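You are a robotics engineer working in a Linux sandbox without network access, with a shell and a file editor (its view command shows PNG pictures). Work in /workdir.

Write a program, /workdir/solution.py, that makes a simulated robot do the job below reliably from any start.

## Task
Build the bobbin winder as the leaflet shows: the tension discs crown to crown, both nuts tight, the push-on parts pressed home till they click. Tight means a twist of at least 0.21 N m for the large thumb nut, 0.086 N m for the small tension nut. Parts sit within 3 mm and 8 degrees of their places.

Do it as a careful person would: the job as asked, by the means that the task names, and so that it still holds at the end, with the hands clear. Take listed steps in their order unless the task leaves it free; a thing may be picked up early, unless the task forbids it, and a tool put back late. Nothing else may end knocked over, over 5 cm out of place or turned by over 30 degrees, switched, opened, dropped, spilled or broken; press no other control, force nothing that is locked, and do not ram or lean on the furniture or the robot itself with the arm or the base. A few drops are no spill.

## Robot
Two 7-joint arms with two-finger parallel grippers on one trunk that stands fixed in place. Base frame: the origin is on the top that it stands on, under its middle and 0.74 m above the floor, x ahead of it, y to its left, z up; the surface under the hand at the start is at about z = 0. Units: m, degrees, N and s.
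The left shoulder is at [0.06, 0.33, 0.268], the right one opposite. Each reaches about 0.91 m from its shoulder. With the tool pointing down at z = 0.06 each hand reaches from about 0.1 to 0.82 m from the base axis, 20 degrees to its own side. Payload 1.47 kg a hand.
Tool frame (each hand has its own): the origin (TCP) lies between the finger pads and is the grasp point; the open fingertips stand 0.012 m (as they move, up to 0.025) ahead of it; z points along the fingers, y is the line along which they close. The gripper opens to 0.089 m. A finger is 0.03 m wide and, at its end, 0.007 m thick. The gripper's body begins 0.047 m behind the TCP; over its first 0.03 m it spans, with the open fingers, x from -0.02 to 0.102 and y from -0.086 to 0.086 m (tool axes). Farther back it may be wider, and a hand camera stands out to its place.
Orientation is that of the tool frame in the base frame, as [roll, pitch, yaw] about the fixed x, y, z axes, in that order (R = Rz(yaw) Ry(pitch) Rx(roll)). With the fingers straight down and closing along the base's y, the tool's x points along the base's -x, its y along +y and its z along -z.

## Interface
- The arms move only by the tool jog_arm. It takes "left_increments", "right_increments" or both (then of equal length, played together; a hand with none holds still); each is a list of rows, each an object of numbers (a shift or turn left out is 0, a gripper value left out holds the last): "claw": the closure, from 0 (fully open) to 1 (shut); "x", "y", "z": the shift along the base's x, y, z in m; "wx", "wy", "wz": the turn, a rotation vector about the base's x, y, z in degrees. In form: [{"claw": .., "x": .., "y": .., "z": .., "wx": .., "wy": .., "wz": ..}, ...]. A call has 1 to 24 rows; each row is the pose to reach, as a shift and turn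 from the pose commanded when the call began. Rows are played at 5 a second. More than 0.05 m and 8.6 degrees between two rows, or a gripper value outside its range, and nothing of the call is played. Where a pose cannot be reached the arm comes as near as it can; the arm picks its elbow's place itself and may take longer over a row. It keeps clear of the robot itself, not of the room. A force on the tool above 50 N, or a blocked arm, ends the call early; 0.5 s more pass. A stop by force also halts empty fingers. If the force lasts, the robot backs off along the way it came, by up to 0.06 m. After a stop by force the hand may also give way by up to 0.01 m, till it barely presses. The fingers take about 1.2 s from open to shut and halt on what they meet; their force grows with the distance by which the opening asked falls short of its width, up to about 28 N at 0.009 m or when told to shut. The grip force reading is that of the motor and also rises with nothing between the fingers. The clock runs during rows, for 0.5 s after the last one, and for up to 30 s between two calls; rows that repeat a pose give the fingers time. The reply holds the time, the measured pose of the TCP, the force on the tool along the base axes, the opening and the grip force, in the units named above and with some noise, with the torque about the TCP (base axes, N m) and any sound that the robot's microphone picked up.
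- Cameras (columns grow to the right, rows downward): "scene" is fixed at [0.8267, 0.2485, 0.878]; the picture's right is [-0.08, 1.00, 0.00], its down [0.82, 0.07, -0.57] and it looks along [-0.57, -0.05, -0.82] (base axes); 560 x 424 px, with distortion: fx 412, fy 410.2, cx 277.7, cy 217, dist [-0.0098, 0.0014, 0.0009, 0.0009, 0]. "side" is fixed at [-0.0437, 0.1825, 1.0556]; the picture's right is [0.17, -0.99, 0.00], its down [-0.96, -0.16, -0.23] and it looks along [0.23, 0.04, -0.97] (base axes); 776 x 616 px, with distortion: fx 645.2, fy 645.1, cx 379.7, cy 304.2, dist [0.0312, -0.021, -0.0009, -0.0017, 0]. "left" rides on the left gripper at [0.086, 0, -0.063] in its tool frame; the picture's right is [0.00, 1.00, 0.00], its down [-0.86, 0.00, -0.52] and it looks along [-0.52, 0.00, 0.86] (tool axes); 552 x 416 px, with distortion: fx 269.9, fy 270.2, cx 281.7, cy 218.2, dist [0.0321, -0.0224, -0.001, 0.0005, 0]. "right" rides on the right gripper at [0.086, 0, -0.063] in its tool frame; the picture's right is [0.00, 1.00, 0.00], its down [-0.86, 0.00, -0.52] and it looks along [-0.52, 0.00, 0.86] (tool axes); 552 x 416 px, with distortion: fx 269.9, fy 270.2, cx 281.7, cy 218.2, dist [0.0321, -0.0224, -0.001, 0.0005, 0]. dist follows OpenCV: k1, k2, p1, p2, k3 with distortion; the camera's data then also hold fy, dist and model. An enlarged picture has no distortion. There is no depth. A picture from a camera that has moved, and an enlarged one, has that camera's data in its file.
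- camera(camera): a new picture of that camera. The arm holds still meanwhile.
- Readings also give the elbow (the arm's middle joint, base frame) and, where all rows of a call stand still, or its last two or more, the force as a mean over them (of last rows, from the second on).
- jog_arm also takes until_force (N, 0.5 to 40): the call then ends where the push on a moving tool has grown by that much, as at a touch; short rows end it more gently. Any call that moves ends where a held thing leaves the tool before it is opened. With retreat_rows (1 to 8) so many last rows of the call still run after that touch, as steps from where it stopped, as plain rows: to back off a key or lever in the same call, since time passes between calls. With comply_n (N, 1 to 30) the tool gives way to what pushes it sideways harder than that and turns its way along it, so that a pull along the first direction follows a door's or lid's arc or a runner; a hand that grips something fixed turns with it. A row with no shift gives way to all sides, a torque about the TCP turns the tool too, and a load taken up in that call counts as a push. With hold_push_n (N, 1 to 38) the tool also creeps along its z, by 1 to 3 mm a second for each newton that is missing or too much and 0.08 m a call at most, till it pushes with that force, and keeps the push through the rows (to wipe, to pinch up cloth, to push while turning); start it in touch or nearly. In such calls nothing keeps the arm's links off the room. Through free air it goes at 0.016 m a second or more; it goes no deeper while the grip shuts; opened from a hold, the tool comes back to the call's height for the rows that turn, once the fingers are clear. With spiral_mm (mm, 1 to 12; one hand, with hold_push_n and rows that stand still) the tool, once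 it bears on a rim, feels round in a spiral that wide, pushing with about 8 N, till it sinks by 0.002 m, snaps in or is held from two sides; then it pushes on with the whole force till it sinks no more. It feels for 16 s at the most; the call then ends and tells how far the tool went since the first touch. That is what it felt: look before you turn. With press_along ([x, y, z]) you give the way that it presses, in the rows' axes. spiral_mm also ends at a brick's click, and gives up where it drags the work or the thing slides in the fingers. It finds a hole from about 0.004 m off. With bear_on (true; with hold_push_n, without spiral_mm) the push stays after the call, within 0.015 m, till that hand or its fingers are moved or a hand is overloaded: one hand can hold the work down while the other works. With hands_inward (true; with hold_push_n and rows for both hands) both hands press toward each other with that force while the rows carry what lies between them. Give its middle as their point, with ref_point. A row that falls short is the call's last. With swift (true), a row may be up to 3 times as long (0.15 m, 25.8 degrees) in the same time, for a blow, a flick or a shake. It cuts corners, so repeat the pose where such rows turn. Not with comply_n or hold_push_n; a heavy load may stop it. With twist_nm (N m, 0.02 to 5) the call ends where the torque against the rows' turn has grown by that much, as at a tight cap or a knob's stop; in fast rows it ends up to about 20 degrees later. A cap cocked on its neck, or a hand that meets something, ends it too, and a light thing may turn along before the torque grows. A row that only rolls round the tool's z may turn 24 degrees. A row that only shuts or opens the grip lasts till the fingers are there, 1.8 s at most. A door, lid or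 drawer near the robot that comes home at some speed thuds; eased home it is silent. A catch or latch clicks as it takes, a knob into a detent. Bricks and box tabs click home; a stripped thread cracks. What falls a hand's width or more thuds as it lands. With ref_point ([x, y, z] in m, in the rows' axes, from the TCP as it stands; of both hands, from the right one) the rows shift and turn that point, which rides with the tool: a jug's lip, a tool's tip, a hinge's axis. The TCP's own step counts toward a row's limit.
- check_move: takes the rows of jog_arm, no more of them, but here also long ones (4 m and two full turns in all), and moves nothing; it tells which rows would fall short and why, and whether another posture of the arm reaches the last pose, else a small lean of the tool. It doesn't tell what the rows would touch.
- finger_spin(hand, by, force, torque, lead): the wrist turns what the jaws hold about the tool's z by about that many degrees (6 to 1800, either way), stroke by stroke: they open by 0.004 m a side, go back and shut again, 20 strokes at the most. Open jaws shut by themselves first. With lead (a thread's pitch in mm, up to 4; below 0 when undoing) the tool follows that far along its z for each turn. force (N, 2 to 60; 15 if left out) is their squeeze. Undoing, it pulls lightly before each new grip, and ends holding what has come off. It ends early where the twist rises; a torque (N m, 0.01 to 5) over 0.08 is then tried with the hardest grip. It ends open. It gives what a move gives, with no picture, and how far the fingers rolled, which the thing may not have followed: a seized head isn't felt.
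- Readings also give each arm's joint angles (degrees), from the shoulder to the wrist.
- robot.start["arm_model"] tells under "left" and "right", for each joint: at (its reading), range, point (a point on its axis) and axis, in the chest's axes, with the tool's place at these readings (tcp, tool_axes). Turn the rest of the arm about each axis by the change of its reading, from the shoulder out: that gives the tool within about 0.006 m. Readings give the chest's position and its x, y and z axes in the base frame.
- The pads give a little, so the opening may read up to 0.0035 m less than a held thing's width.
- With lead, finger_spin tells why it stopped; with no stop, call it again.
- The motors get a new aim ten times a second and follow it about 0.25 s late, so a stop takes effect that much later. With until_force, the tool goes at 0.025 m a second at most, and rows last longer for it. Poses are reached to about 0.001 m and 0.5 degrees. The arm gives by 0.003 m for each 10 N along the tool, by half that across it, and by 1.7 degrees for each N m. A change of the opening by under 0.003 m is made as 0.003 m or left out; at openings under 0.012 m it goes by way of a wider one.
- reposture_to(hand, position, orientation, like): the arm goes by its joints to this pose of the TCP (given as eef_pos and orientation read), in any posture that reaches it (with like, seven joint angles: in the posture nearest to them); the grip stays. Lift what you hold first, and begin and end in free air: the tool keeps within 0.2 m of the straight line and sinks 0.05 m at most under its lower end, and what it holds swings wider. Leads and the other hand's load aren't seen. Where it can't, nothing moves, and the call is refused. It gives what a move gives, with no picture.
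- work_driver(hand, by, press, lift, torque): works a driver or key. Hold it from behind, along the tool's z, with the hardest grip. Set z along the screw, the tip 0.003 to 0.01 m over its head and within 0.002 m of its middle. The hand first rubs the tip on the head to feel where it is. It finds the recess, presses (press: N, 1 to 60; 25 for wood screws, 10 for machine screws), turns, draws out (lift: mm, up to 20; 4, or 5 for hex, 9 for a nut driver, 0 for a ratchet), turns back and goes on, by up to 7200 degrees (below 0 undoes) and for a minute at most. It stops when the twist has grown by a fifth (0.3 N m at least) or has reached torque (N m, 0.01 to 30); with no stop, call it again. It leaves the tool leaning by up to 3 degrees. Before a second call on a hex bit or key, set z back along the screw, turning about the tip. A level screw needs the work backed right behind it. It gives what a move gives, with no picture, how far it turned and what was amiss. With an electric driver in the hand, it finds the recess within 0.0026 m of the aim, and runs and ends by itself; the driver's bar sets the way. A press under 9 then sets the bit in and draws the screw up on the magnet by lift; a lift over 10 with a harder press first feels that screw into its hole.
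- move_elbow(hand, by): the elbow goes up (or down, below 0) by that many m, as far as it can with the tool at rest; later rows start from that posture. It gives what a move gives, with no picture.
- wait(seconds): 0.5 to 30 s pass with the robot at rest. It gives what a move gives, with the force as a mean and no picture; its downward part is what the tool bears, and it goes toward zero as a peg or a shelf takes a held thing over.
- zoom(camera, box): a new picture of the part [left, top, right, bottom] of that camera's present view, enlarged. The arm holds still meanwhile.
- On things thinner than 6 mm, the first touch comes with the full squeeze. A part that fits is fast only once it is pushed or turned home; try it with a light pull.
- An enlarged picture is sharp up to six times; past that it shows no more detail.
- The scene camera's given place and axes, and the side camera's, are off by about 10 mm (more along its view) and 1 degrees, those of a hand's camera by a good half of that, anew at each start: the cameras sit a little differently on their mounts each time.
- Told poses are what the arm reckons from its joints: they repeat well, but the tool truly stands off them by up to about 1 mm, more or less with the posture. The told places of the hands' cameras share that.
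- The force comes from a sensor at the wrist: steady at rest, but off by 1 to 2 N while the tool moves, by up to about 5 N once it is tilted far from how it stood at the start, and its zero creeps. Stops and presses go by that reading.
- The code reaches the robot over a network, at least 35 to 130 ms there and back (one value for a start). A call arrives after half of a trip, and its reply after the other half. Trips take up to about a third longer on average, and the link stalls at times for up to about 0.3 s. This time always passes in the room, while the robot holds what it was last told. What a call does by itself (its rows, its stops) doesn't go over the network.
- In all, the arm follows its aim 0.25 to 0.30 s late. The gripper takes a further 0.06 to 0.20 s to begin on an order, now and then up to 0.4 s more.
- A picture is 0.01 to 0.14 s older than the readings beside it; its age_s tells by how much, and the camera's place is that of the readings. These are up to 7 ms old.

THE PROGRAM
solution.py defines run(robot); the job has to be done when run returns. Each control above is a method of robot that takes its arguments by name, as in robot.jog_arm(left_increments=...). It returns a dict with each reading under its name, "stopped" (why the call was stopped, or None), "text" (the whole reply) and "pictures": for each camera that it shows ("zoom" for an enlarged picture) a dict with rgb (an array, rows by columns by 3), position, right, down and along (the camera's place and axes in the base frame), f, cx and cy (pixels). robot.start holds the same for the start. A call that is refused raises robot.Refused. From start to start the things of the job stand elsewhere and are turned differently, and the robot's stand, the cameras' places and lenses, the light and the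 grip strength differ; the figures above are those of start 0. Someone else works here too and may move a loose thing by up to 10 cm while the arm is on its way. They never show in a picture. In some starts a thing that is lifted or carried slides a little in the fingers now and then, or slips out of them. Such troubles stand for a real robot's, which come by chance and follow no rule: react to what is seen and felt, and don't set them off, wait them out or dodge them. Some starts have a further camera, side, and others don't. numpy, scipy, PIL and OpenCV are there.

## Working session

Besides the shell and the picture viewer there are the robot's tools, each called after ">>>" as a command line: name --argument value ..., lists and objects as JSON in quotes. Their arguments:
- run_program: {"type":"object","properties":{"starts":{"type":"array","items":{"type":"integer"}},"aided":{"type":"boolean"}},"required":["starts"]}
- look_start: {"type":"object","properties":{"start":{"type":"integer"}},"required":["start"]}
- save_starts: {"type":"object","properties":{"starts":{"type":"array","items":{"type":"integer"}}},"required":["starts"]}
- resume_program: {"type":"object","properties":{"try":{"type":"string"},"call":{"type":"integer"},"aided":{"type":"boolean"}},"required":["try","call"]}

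Start 0 reads:
t: 0.0
left_eef_pos: [0.3809, 0.4597, 0.3524]
left_orientation: [180.0, 0.0, 180.0]
left_contact_force: [0.0, 0.0, 0.0]
left_ft_torque: [0.0, 0.0, 0.0]
left_width: 0.0888
left_finger_force: 0.1
left_joint angles: [-47.1, -27.3, 18.9, 120.8, 8.6, 85.3, 149.1]
left_elbow: [0.0111, 0.252, 0.551]
right_eef_pos: [0.4629, -0.0135, 0.3047]
right_orientation: [-180.0, 0.1, 179.9]
right_contact_force: [0.0, 0.0, 0.0]
right_ft_torque: [0.0, 0.0, 0.0]
right_width: 0.0888
right_finger_force: 0.0
right_joint angles: [28.0, 6.6, 10.9, 96.6, -1.3, 76.9, -140.9]
right_elbow: [0.13, -0.282, 0.553]
chest position: [0.0002, 0.0001, 0.268]
chest axes: [[1.0, -0.0002, 0.0], [0.0002, 1.0, 0.0], [0.0, 0.0, 1.0]]
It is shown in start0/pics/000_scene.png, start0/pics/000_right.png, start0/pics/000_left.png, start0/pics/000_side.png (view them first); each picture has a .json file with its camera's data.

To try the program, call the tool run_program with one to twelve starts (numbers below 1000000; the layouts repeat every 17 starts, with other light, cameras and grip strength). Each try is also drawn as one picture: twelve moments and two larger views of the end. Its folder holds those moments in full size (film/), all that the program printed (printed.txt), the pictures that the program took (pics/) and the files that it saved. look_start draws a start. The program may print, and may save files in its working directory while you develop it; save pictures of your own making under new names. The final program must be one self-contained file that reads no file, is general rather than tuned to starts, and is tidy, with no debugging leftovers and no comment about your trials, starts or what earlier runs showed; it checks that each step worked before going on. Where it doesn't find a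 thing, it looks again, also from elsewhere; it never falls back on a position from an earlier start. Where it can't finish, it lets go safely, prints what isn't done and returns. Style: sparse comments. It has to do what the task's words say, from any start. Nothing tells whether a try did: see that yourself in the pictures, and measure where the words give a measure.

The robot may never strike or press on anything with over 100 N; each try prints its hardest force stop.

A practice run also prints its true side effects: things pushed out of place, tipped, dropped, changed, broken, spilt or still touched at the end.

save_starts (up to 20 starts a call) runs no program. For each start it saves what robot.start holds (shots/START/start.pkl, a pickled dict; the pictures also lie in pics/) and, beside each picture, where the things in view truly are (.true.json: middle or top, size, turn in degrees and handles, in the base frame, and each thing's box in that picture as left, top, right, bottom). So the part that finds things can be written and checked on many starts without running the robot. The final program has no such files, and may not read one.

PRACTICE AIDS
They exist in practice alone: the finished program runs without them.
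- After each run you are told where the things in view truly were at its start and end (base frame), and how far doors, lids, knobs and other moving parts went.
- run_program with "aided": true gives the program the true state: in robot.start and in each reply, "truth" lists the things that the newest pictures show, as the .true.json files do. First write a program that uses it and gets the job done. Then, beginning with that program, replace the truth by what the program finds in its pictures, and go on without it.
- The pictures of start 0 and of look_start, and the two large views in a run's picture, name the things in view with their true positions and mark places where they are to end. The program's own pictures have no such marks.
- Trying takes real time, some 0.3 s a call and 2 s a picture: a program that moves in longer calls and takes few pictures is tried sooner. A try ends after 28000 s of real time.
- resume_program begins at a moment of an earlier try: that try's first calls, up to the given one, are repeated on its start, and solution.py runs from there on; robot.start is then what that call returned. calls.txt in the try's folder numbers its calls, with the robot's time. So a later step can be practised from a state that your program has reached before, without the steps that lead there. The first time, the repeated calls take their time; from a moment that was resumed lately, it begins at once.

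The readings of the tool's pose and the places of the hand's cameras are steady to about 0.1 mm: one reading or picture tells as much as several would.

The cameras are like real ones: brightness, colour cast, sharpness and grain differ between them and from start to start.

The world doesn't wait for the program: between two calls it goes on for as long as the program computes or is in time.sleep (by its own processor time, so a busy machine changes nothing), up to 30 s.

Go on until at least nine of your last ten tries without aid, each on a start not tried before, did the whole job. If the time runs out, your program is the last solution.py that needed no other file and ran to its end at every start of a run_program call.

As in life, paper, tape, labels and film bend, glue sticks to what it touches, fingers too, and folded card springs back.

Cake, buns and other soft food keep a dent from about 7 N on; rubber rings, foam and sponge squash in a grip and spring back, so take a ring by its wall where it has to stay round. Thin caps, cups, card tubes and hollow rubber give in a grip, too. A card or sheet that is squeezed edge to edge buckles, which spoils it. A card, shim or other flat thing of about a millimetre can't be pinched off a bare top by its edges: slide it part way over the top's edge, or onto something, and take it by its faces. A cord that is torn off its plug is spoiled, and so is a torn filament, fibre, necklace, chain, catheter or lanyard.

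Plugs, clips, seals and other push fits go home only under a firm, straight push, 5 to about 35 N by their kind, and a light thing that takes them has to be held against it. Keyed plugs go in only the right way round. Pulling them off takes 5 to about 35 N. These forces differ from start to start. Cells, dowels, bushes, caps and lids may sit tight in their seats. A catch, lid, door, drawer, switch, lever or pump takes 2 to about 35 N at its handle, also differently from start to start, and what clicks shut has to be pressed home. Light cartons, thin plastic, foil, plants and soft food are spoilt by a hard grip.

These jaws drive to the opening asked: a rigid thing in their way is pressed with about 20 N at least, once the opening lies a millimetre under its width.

```bash
cd /workdir; ls -laR . | head -60; nproc; free -g; python3 -c "import cv2, scipy, numpy; print(cv2.__version__, scipy.__version__, numpy.__version__)"; cat start0/pics/*.json
```

```text
.:
total 16
drwxr-xr-x  4 agent agent 4096 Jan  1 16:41 .
drwxr-xr-x 22 root  root  4096 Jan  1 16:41 ..
drwxr-xr-x  2 agent agent 4096 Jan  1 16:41 pics
drwxr-xr-x  3 agent agent 4096 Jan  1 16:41 start0

./pics:
total 8
drwxr-xr-x 2 agent agent 4096 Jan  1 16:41 .
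drwxr-xr-x 4 agent agent 4096 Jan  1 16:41 ..

./start0:
total 12
drwxr-xr-x 3 agent agent 4096 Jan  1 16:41 .
drwxr-xr-x 4 agent agent 4096 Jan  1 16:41 ..
drwxr-xr-x 2 agent agent 4096 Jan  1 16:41 pics

./start0/pics:
total 1592
drwxr-xr-x 2 agent agent   4096 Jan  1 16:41 .
drwxr-xr-x 3 agent agent   4096 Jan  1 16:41 ..
-rw-r--r-- 1 agent agent    275 Jan  1  1970 000_left.json
-rw-r--r-- 1 agent agent 282507 Jan  1  1970 000_left.png
-rw-r--r-- 1 agent agent    273 Jan  1  1970 000_right.json
-rw-r--r-- 1 agent agent 357448 Jan  1  1970 000_right.png
-rw-r--r-- 1 agent agent    273 Jan  1  1970 000_scene.json
-rw-r--r-- 1 agent agent 343271 Jan  1  1970 000_scene.png
-rw-r--r-- 1 agent agent    277 Jan  1  1970 000_side.json
-rw-r--r-- 1 agent agent 616416 Jan  1  1970 000_side.png
2
               total        used        free      shared  buff/cache   available
Mem:               3           0           3           0           0           3
Swap:              0           0           0
4.12.0 1.16.1 2.3.5
{"position": [0.2945, 0.4591, 0.4145], "right": [0.0003, 1.0, -0.0001], "down": [0.8561, -0.0002, 0.5168], "along": [0.5168, -0.0003, -0.8561], "f": 269.9, "cx": 281.7, "cy": 218.2, "fy": 270.2, "dist": [0.0321, -0.0224, -0.001, 0.0005, 0], "model": "radial", "age_s": 0.028}{"position": [0.3761, -0.0151, 0.3681], "right": [0.0009, 1.0, -0.0], "down": [0.8556, -0.0007, 0.5177], "along": [0.5177, -0.0005, -0.8556], "f": 269.9, "cx": 281.7, "cy": 218.2, "fy": 270.2, "dist": [0.0321, -0.0224, -0.001, 0.0005, 0], "model": "radial", "age_s": 0.036}{"position": [0.8267, 0.2485, 0.878], "right": [-0.0817, 0.9967, 0.0], "down": [0.8154, 0.0668, -0.575], "along": [-0.5731, -0.047, -0.8181], "f": 412.0, "cx": 277.7, "cy": 217.0, "fy": 410.2, "dist": [-0.0098, 0.0014, 0.0009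, 0.0009, 0], "model": "radial", "age_s": 0.091}{"position": [-0.0437, 0.1825, 1.0556], "right": [0.1665, -0.986, 0.0], "down": [-0.9597, -0.1621, -0.2295], "along": [0.2263, 0.0382, -0.9733], "f": 645.2, "cx": 379.7, "cy": 304.2, "fy": 645.1, "dist": [0.0312, -0.021, -0.0009, -0.0017, 0], "model": "radial", "age_s": 0.077}
```

View /workdir/start0/pics/000_scene.png

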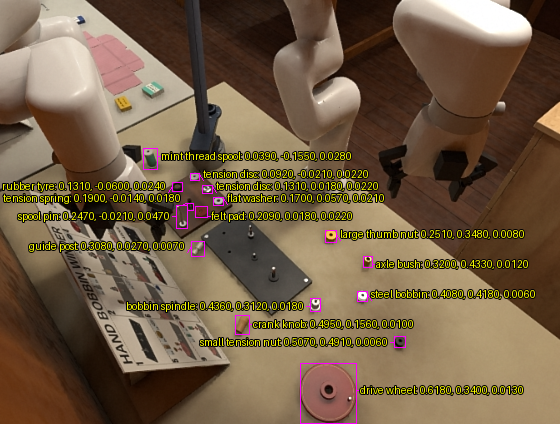

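View /workdir/start0/pics/000_right.png

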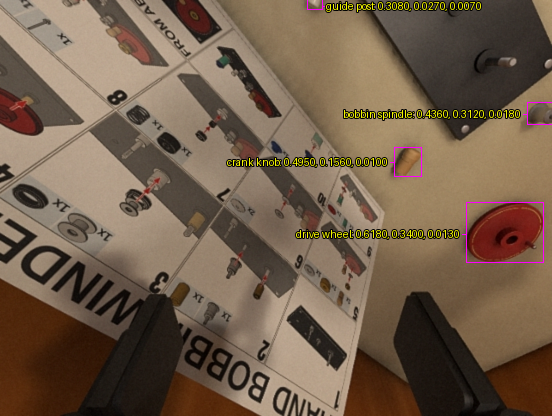

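View /workdir/start0/pics/000_left.png

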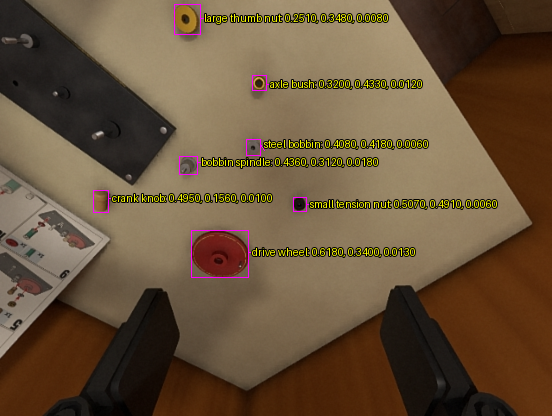

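View /workdir/start0/pics/000_side.png

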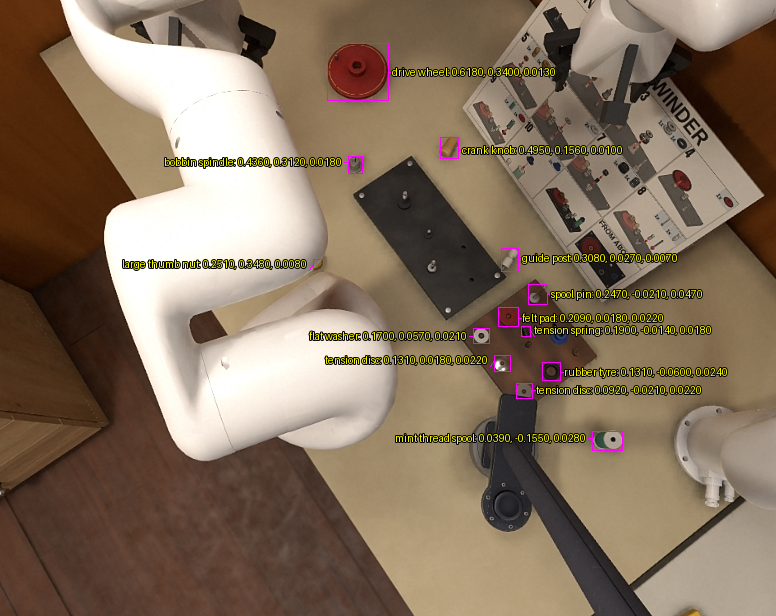

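>>> save_starts --starts '[0,1,2,3,4,5,6,7,8,9,10,11,12,13,14,15,16]'

```text
shots/0: start.pkl, pics/000_scene.true.json, pics/000_right.true.json, pics/000_left.true.json, pics/000_side.true.json
shots/1: start.pkl, pics/000_scene.true.json, pics/000_right.true.json, pics/000_left.true.json, pics/000_side.true.json
shots/2: start.pkl, pics/000_scene.true.json, pics/000_right.true.json, pics/000_left.true.json, pics/000_side.true.json
shots/3: start.pkl, pics/000_scene.true.json, pics/000_right.true.json, pics/000_left.true.json, pics/000_side.true.json
shots/4: start.pkl, pics/000_scene.true.json, pics/000_right.true.json, pics/000_left.true.json, pics/000_side.true.json
shots/5: start.pkl, pics/000_scene.true.json, pics/000_right.true.json, pics/000_left.true.json, pics/000_side.true.json
shots/6: start.pkl, pics/000_scene.true.json, pics/000_right.true.json, pics/000_left.true.json, pics/000_side.true.json
shots/7: start.pkl, pics/000_scene.true.json, pics/000_right.true.json, pics/000_left.true.json, pics/000_side.true.json
shots/8: start.pkl, pics/000_scene.true.json, pics/000_right.true.json, pics/000_left.true.json, pics/000_side.true.json
shots/9: start.pkl, pics/000_scene.true.json, pics/000_right.true.json, pics/000_left.true.json, pics/000_side.true.json
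shots/10: start.pkl, pics/000_scene.true.json, pics/000_right.true.json, pics/000_left.true.json, pics/000_side.true.json
shots/11: start.pkl, pics/000_scene.true.json, pics/000_right.true.json, pics/000_left.true.json, pics/000_side.true.json
shots/12: start.pkl, pics/000_scene.true.json, pics/000_right.true.json, pics/000_left.true.json, pics/000_side.true.json
shots/13: start.pkl, pics/000_scene.true.json, pics/000_right.true.json, pics/000_left.true.json, pics/000_side.true.json
shots/14: start.pkl, pics/000_scene.true.json, pics/000_right.true.json, pics/000_left.true.json, pics/000_side.true.json
shots/15: start.pkl, pics/000_scene.true.json, pics/000_right.true.json, pics/000_left.true.json, pics/000_side.true.json
shots/16: start.pkl, pics/000_scene.true.json, pics/000_right.true.json, pics/000_left.true.json, pics/000_side.true.json
```

```bash
cd /workdir; ls -la shots/0 shots/0/pics; cat shots/0/pics/000_side.true.json; echo; python3 -c "
import pickle
s=pickle.load(open('shots/0/start.pkl','rb'))
for k,v in s.items():
    if k=='pictures':
        for c,p in v.items(): print(c,{a:(b.shape if a=='rgb' else b) for a,b in p.items()})
    else: print(k,repr(v))
"
```

```text
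shots/0:
total 3460
drwxr-xr-x  3 agent agent    4096 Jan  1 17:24 .
drwxr-xr-x 19 agent agent    4096 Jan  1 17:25 ..
drwxr-xr-x  2 agent agent    4096 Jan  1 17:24 pics
-rw-r--r--  1 agent agent 3529628 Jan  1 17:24 start.pkl

shots/0/pics:
total 1600
drwxr-xr-x 2 agent agent   4096 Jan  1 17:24 .
drwxr-xr-x 3 agent agent   4096 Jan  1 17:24 ..
-rw-r--r-- 1 agent agent    275 Jan  1  1970 000_left.json
-rw-r--r-- 1 agent agent 282081 Jan  1  1970 000_left.png
-rw-r--r-- 1 agent agent   2525 Jan  1  1970 000_left.true.json
-rw-r--r-- 1 agent agent    273 Jan  1  1970 000_right.json
-rw-r--r-- 1 agent agent 361977 Jan  1  1970 000_right.png
-rw-r--r-- 1 agent agent   2441 Jan  1  1970 000_right.true.json
-rw-r--r-- 1 agent agent    273 Jan  1  1970 000_scene.json
-rw-r--r-- 1 agent agent 328592 Jan  1  1970 000_scene.png
-rw-r--r-- 1 agent agent   2792 Jan  1  1970 000_scene.true.json
-rw-r--r-- 1 agent agent    277 Jan  1  1970 000_side.json
-rw-r--r-- 1 agent agent 616842 Jan  1  1970 000_side.png
-rw-r--r-- 1 agent agent   2704 Jan  1  1970 000_side.true.json
{"time_s": 0.0, "things": [{"name": "axle bush", "centre": [0.32, 0.433, 0.012], "size": [0.016, 0.015, 0.024], "yaw": 97.0, "tilt": 0, "foot_top_z": [0.0, 0.024]}, {"name": "drive wheel", "centre": [0.618, 0.34, 0.013], "size": [0.11, 0.11, 0.026], "yaw": 71.0, "tilt": 0, "foot_top_z": [0.0, 0.026], "box": [327, 43, 388, 100]}, {"name": "flat washer", "centre": [0.17, 0.057, 0.021], "size": [0.025, 0.024, 0.002], "yaw": -135.0, "tilt": 0, "foot_top_z": [0.02, 0.023], "box": [473, 328, 489, 343]}, {"name": "bobbin spindle", "centre": [0.436, 0.312, 0.018], "size": [0.025, 0.024, 0.036], "yaw": 147.0, "tilt": 0, "foot_top_z": [0.0, 0.036], "box": [348, 156, 362, 173]}, {"name": "steel bobbin", "centre": [0.408, 0.418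, 0.006], "size": [0.02, 0.019, 0.012], "yaw": -159.0, "tilt": 0, "foot_top_z": [0.0, 0.012]}, {"name": "tension disc", "centre": [0.131, 0.018, 0.022], "size": [0.026, 0.025, 0.004], "yaw": -135.0, "tilt": 0, "foot_top_z": [0.02, 0.024], "box": [494, 355, 510, 371]}, {"name": "tension disc", "centre": [0.092, -0.021, 0.022], "size": [0.026, 0.025, 0.004], "yaw": -135.0, "tilt": 180, "foot_top_z": [0.02, 0.024], "box": [516, 383, 532, 398]}, {"name": "tension spring", "centre": [0.19, -0.014, 0.018], "size": [0.013, 0.013, 0.014], "yaw": -65.0, "tilt": 90, "foot_top_z": [0.01, 0.026], "box": [521, 326, 530, 336]}, {"name": "felt pad", "centre": [0.209, 0.018, 0.022], "size": [0.032, 0.03, 0.004], "yaw": -135.0, "tilt": 0, "foot_top_z": [0.02, 0.024], "box": [498, 307, 518, 326]}, {"name": "mint thread spool", "centre": [0.039, -0.155, 0.028], "size": [0.027, 0.027, 0.056], "yaw": 16.0, "tilt": 0, "foot_top_z": [0.0, 0.056], "box": [592, 431, 622, 450]}, {"name": "large thumb nut", "centre": [0.251, 0.348, 0.008], "size": [0.028, 0.027, 0.015], "yaw": -65.0, "tilt": 0, "foot_top_z": [0.0, 0.015], "box": [313, 259, 323, 271]}, {"name": "crank knob", "centre": [0.495, 0.156, 0.01], "size": [0.021, 0.021, 0.034], "yaw": -21.0, "tilt": 86, "foot_top_z": [-0.001, 0.022], "box": [440, 137, 458, 158]}, {"name": "rubber tyre", "centre": [0.131, -0.06, 0.024], "size": [0.028, 0.028, 0.008], "yaw": -135.0, "tilt": 0, "foot_top_z": [0.02, 0.028], "box": [542, 362, 560, 380]}, {"name": "small tension nut", "centre": [0.507, 0.491, 0.006], "size": [0.021, 0.02, 0.012], "yaw": 167.0, "tilt": 0, "foot_top_z": [0.0, 0.012]}, {"name": "guide post", "centre": [0.308, 0.027, 0.007], "size": [0.014, 0.014, 0.042], "yaw": -25.0, "tilt": 90, "foot_top_z": [0.0, 0.014], "box": [501, 248, 518, 271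]}, {"name": "spool pin", "centre": [0.247, -0.021, 0.047], "size": [0.018, 0.018, 0.086], "yaw": -135.0, "tilt": 0, "foot_top_z": [0.004, 0.09], "box": [528, 284, 547, 304]}]}
stopped None
text 't: 0.0\nleft_eef_pos: [0.3809, 0.4597, 0.3524]\nleft_orientation: [180.0, 0.0, 180.0]\nleft_contact_force: [0.0, 0.0, 0.0]\nleft_ft_torque: [0.0, 0.0, 0.0]\nleft_width: 0.0888\nleft_finger_force: 0.1\nleft_joint angles: [-47.1, -27.3, 18.9, 120.8, 8.6, 85.3, 149.1]\nleft_elbow: [0.0111, 0.252, 0.551]\nright_eef_pos: [0.4629, -0.0135, 0.3047]\nright_orientation: [-180.0, 0.1, 179.9]\nright_contact_force: [0.0, 0.0, 0.0]\nright_ft_torque: [0.0, 0.0, 0.0]\nright_width: 0.0888\nright_finger_force: 0.0\nright_joint angles: [28.0, 6.6, 10.9, 96.6, -1.3, 76.9, -140.9]\nright_elbow: [0.13, -0.282, 0.553]\nchest position: [0.0002, 0.0001, 0.268]\nchest axes: [[1.0, -0.0002, 0.0], [0.0002, 1.0, 0.0], [0.0, 0.0, 1.0]]'
t 0.0
left_eef_pos [0.3809, 0.4597, 0.3524]
left_orientation [180.0, 0.0, 180.0]
left_contact_force [0.0, 0.0, 0.0]
left_ft_torque [0.0, 0.0, 0.0]
left_width 0.0888
left_finger_force 0.1
left_joint angles [-47.1, -27.3, 18.9, 120.8, 8.6, 85.3, 149.1]
left_elbow [0.0111, 0.252, 0.551]
right_eef_pos [0.4629, -0.0135, 0.3047]
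right_orientation [-180.0, 0.1, 179.9]
right_contact_force [0.0, 0.0, 0.0]
right_ft_torque [0.0, 0.0, 0.0]
right_width 0.0888
right_finger_force 0.0
right_joint angles [28.0, 6.6, 10.9, 96.6, -1.3, 76.9, -140.9]
right_elbow [0.13, -0.282, 0.553]
chest position [0.0002, 0.0001, 0.268]
chest axes [[1.0, -0.0002, 0.0], [0.0002, 1.0, 0.0], [0.0, 0.0, 1.0]]
scene {'position': array([0.8267, 0.2485, 0.878 ]), 'right': array([-0.0817,  0.9967,  0.    ]), 'down': array([ 0.8154,  0.0668, -0.575 ]), 'along': array([-0.5731, -0.047 , -0.8181]), 'f': 412.0, 'cx': 277.7, 'cy': 217.0, 'fy': 410.2, 'dist': array([-0.0098,  0.0014,  0.0009,  0.0009,  0.    ]), 'model': 'radial', 'age_s': 0.091, 'rgb': (424, 560, 3)}
right {'position': array([ 0.3761, -0.0151,  0.3681]), 'right': array([ 9.e-04,  1.e+00, -0.e+00]), 'down': array([ 8.556e-01, -7.000e-04,  5.177e-01]), 'along': array([ 5.177e-01, -5.000e-04, -8.556e-01]), 'f': 269.9, 'cx': 281.7, 'cy': 218.2, 'fy': 270.2, 'dist': array([ 0.0321, -0.0224, -0.001 ,  0.0005,  0.    ]), 'model': 'radial', 'age_s': 0.036, 'rgb': (416, 552, 3)}
left {'position': array([0.2945, 0.4591, 0.4145]), 'right': array([ 3.e-04,  1.e+00, -1.e-04]), 'down': array([ 8.561e-01, -2.000e-04,  5.168e-01]), 'along': array([ 5.168e-01, -3.000e-04, -8.561e-01]), 'f': 269.9, 'cx': 281.7, 'cy': 218.2, 'fy': 270.2, 'dist': array([ 0.0321, -0.0224, -0.001 ,  0.0005,  0.    ]), 'model': 'radial', 'age_s': 0.028, 'rgb': (416, 552, 3)}
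side {'position': array([-0.0437,  0.1825,  1.0556]), 'right': array([ 0.1665, -0.986 ,  0.    ]), 'down': array([-0.9597, -0.1621, -0.2295]), 'along': array([ 0.2263,  0.0382, -0.9733]), 'f': 645.2, 'cx': 379.7, 'cy': 304.2, 'fy': 645.1, 'dist': array([ 0.0312, -0.021 , -0.0009, -0.0017,  0.    ]), 'model': 'radial', 'age_s': 0.077, 'rgb': (616, 776, 3)}
arm_model {'left': {'at': [-47.09, -27.27, 18.92, 120.79, 8.57, 85.25, 149.13], 'range': [[-175.0, 175.0], [-116.0, 118.0], [-175.0, 175.0], [-3.0, 181.0], [-175.0, 175.0], [-95.0, 178.0], [-175.0, 175.0]], 'point': [[0.06, 0.33, 0.0], [0.06, 0.33, 0.0], [-0.0314, 0.2317, 0.2605], [0.0111, 0.2524, 0.2832], [0.3155, 0.4208, 0.3313], [0.3155, 0.4208, 0.3313], [0.3807, 0.4598, 0.2343]], 'axis': [[0.0, 0.0, -1.0], [-0.7324, 0.6808, 0.0], [0.312, 0.3356, -0.8888], [-0.4966, 0.8551, 0.1486], [-0.8555, -0.5112, 0.0826], [-0.5129, 0.8584, 0.0], [-0.0002, -0.0001, 1.0]], 'slides': [False, False, False, False, False, False, False], 'tcp': [0.3808, 0.4598, 0.0845], 'tool_axes': [[-1.0, 0.0001, -0.0002], [0.0001, 1.0, 0.0001], [0.0002, 0.0001, -1.0]]}, 'right': {'at': [28.01, 6.56, 10.87, 96.59, -1.3, 76.9, -140.86], 'range': [[-175.0, 175.0], [-116.0, 118.0], [-175.0, 175.0], [-3.0, 181.0], [-175.0, 175.0], [-95.0, 178.0], [-175.0, 175.0]], 'point': [[0.06, -0.33, 0.0], [0.06, -0.33, 0.0], [0.0896, -0.3143, 0.2911], [0.1301, -0.2815, 0.2852], [0.4037, -0.0614, 0.2834], [0.4037, -0.0614, 0.2834], [0.4628, -0.0134, 0.1865]], 'axis': [[0.0, 0.0, 1.0], [-0.4696, 0.8829, 0.0], [0.1009, 0.0537, 0.9934], [-0.6266, 0.7791, 0.0215], [0.7561, 0.6143, -0.2256], [-0.6307, 0.776, -0.0006], [0.0013, 0.0002, -1.0]], 'slides': [False, False, False, False, False, False, False], 'tcp': [0.463, -0.0134, 0.0367], 'tool_axes': [[-1.0, 0.0007, -0.0013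], [0.0007, 1.0, 0.0002], [0.0013, 0.0002, -1.0]]}}
```

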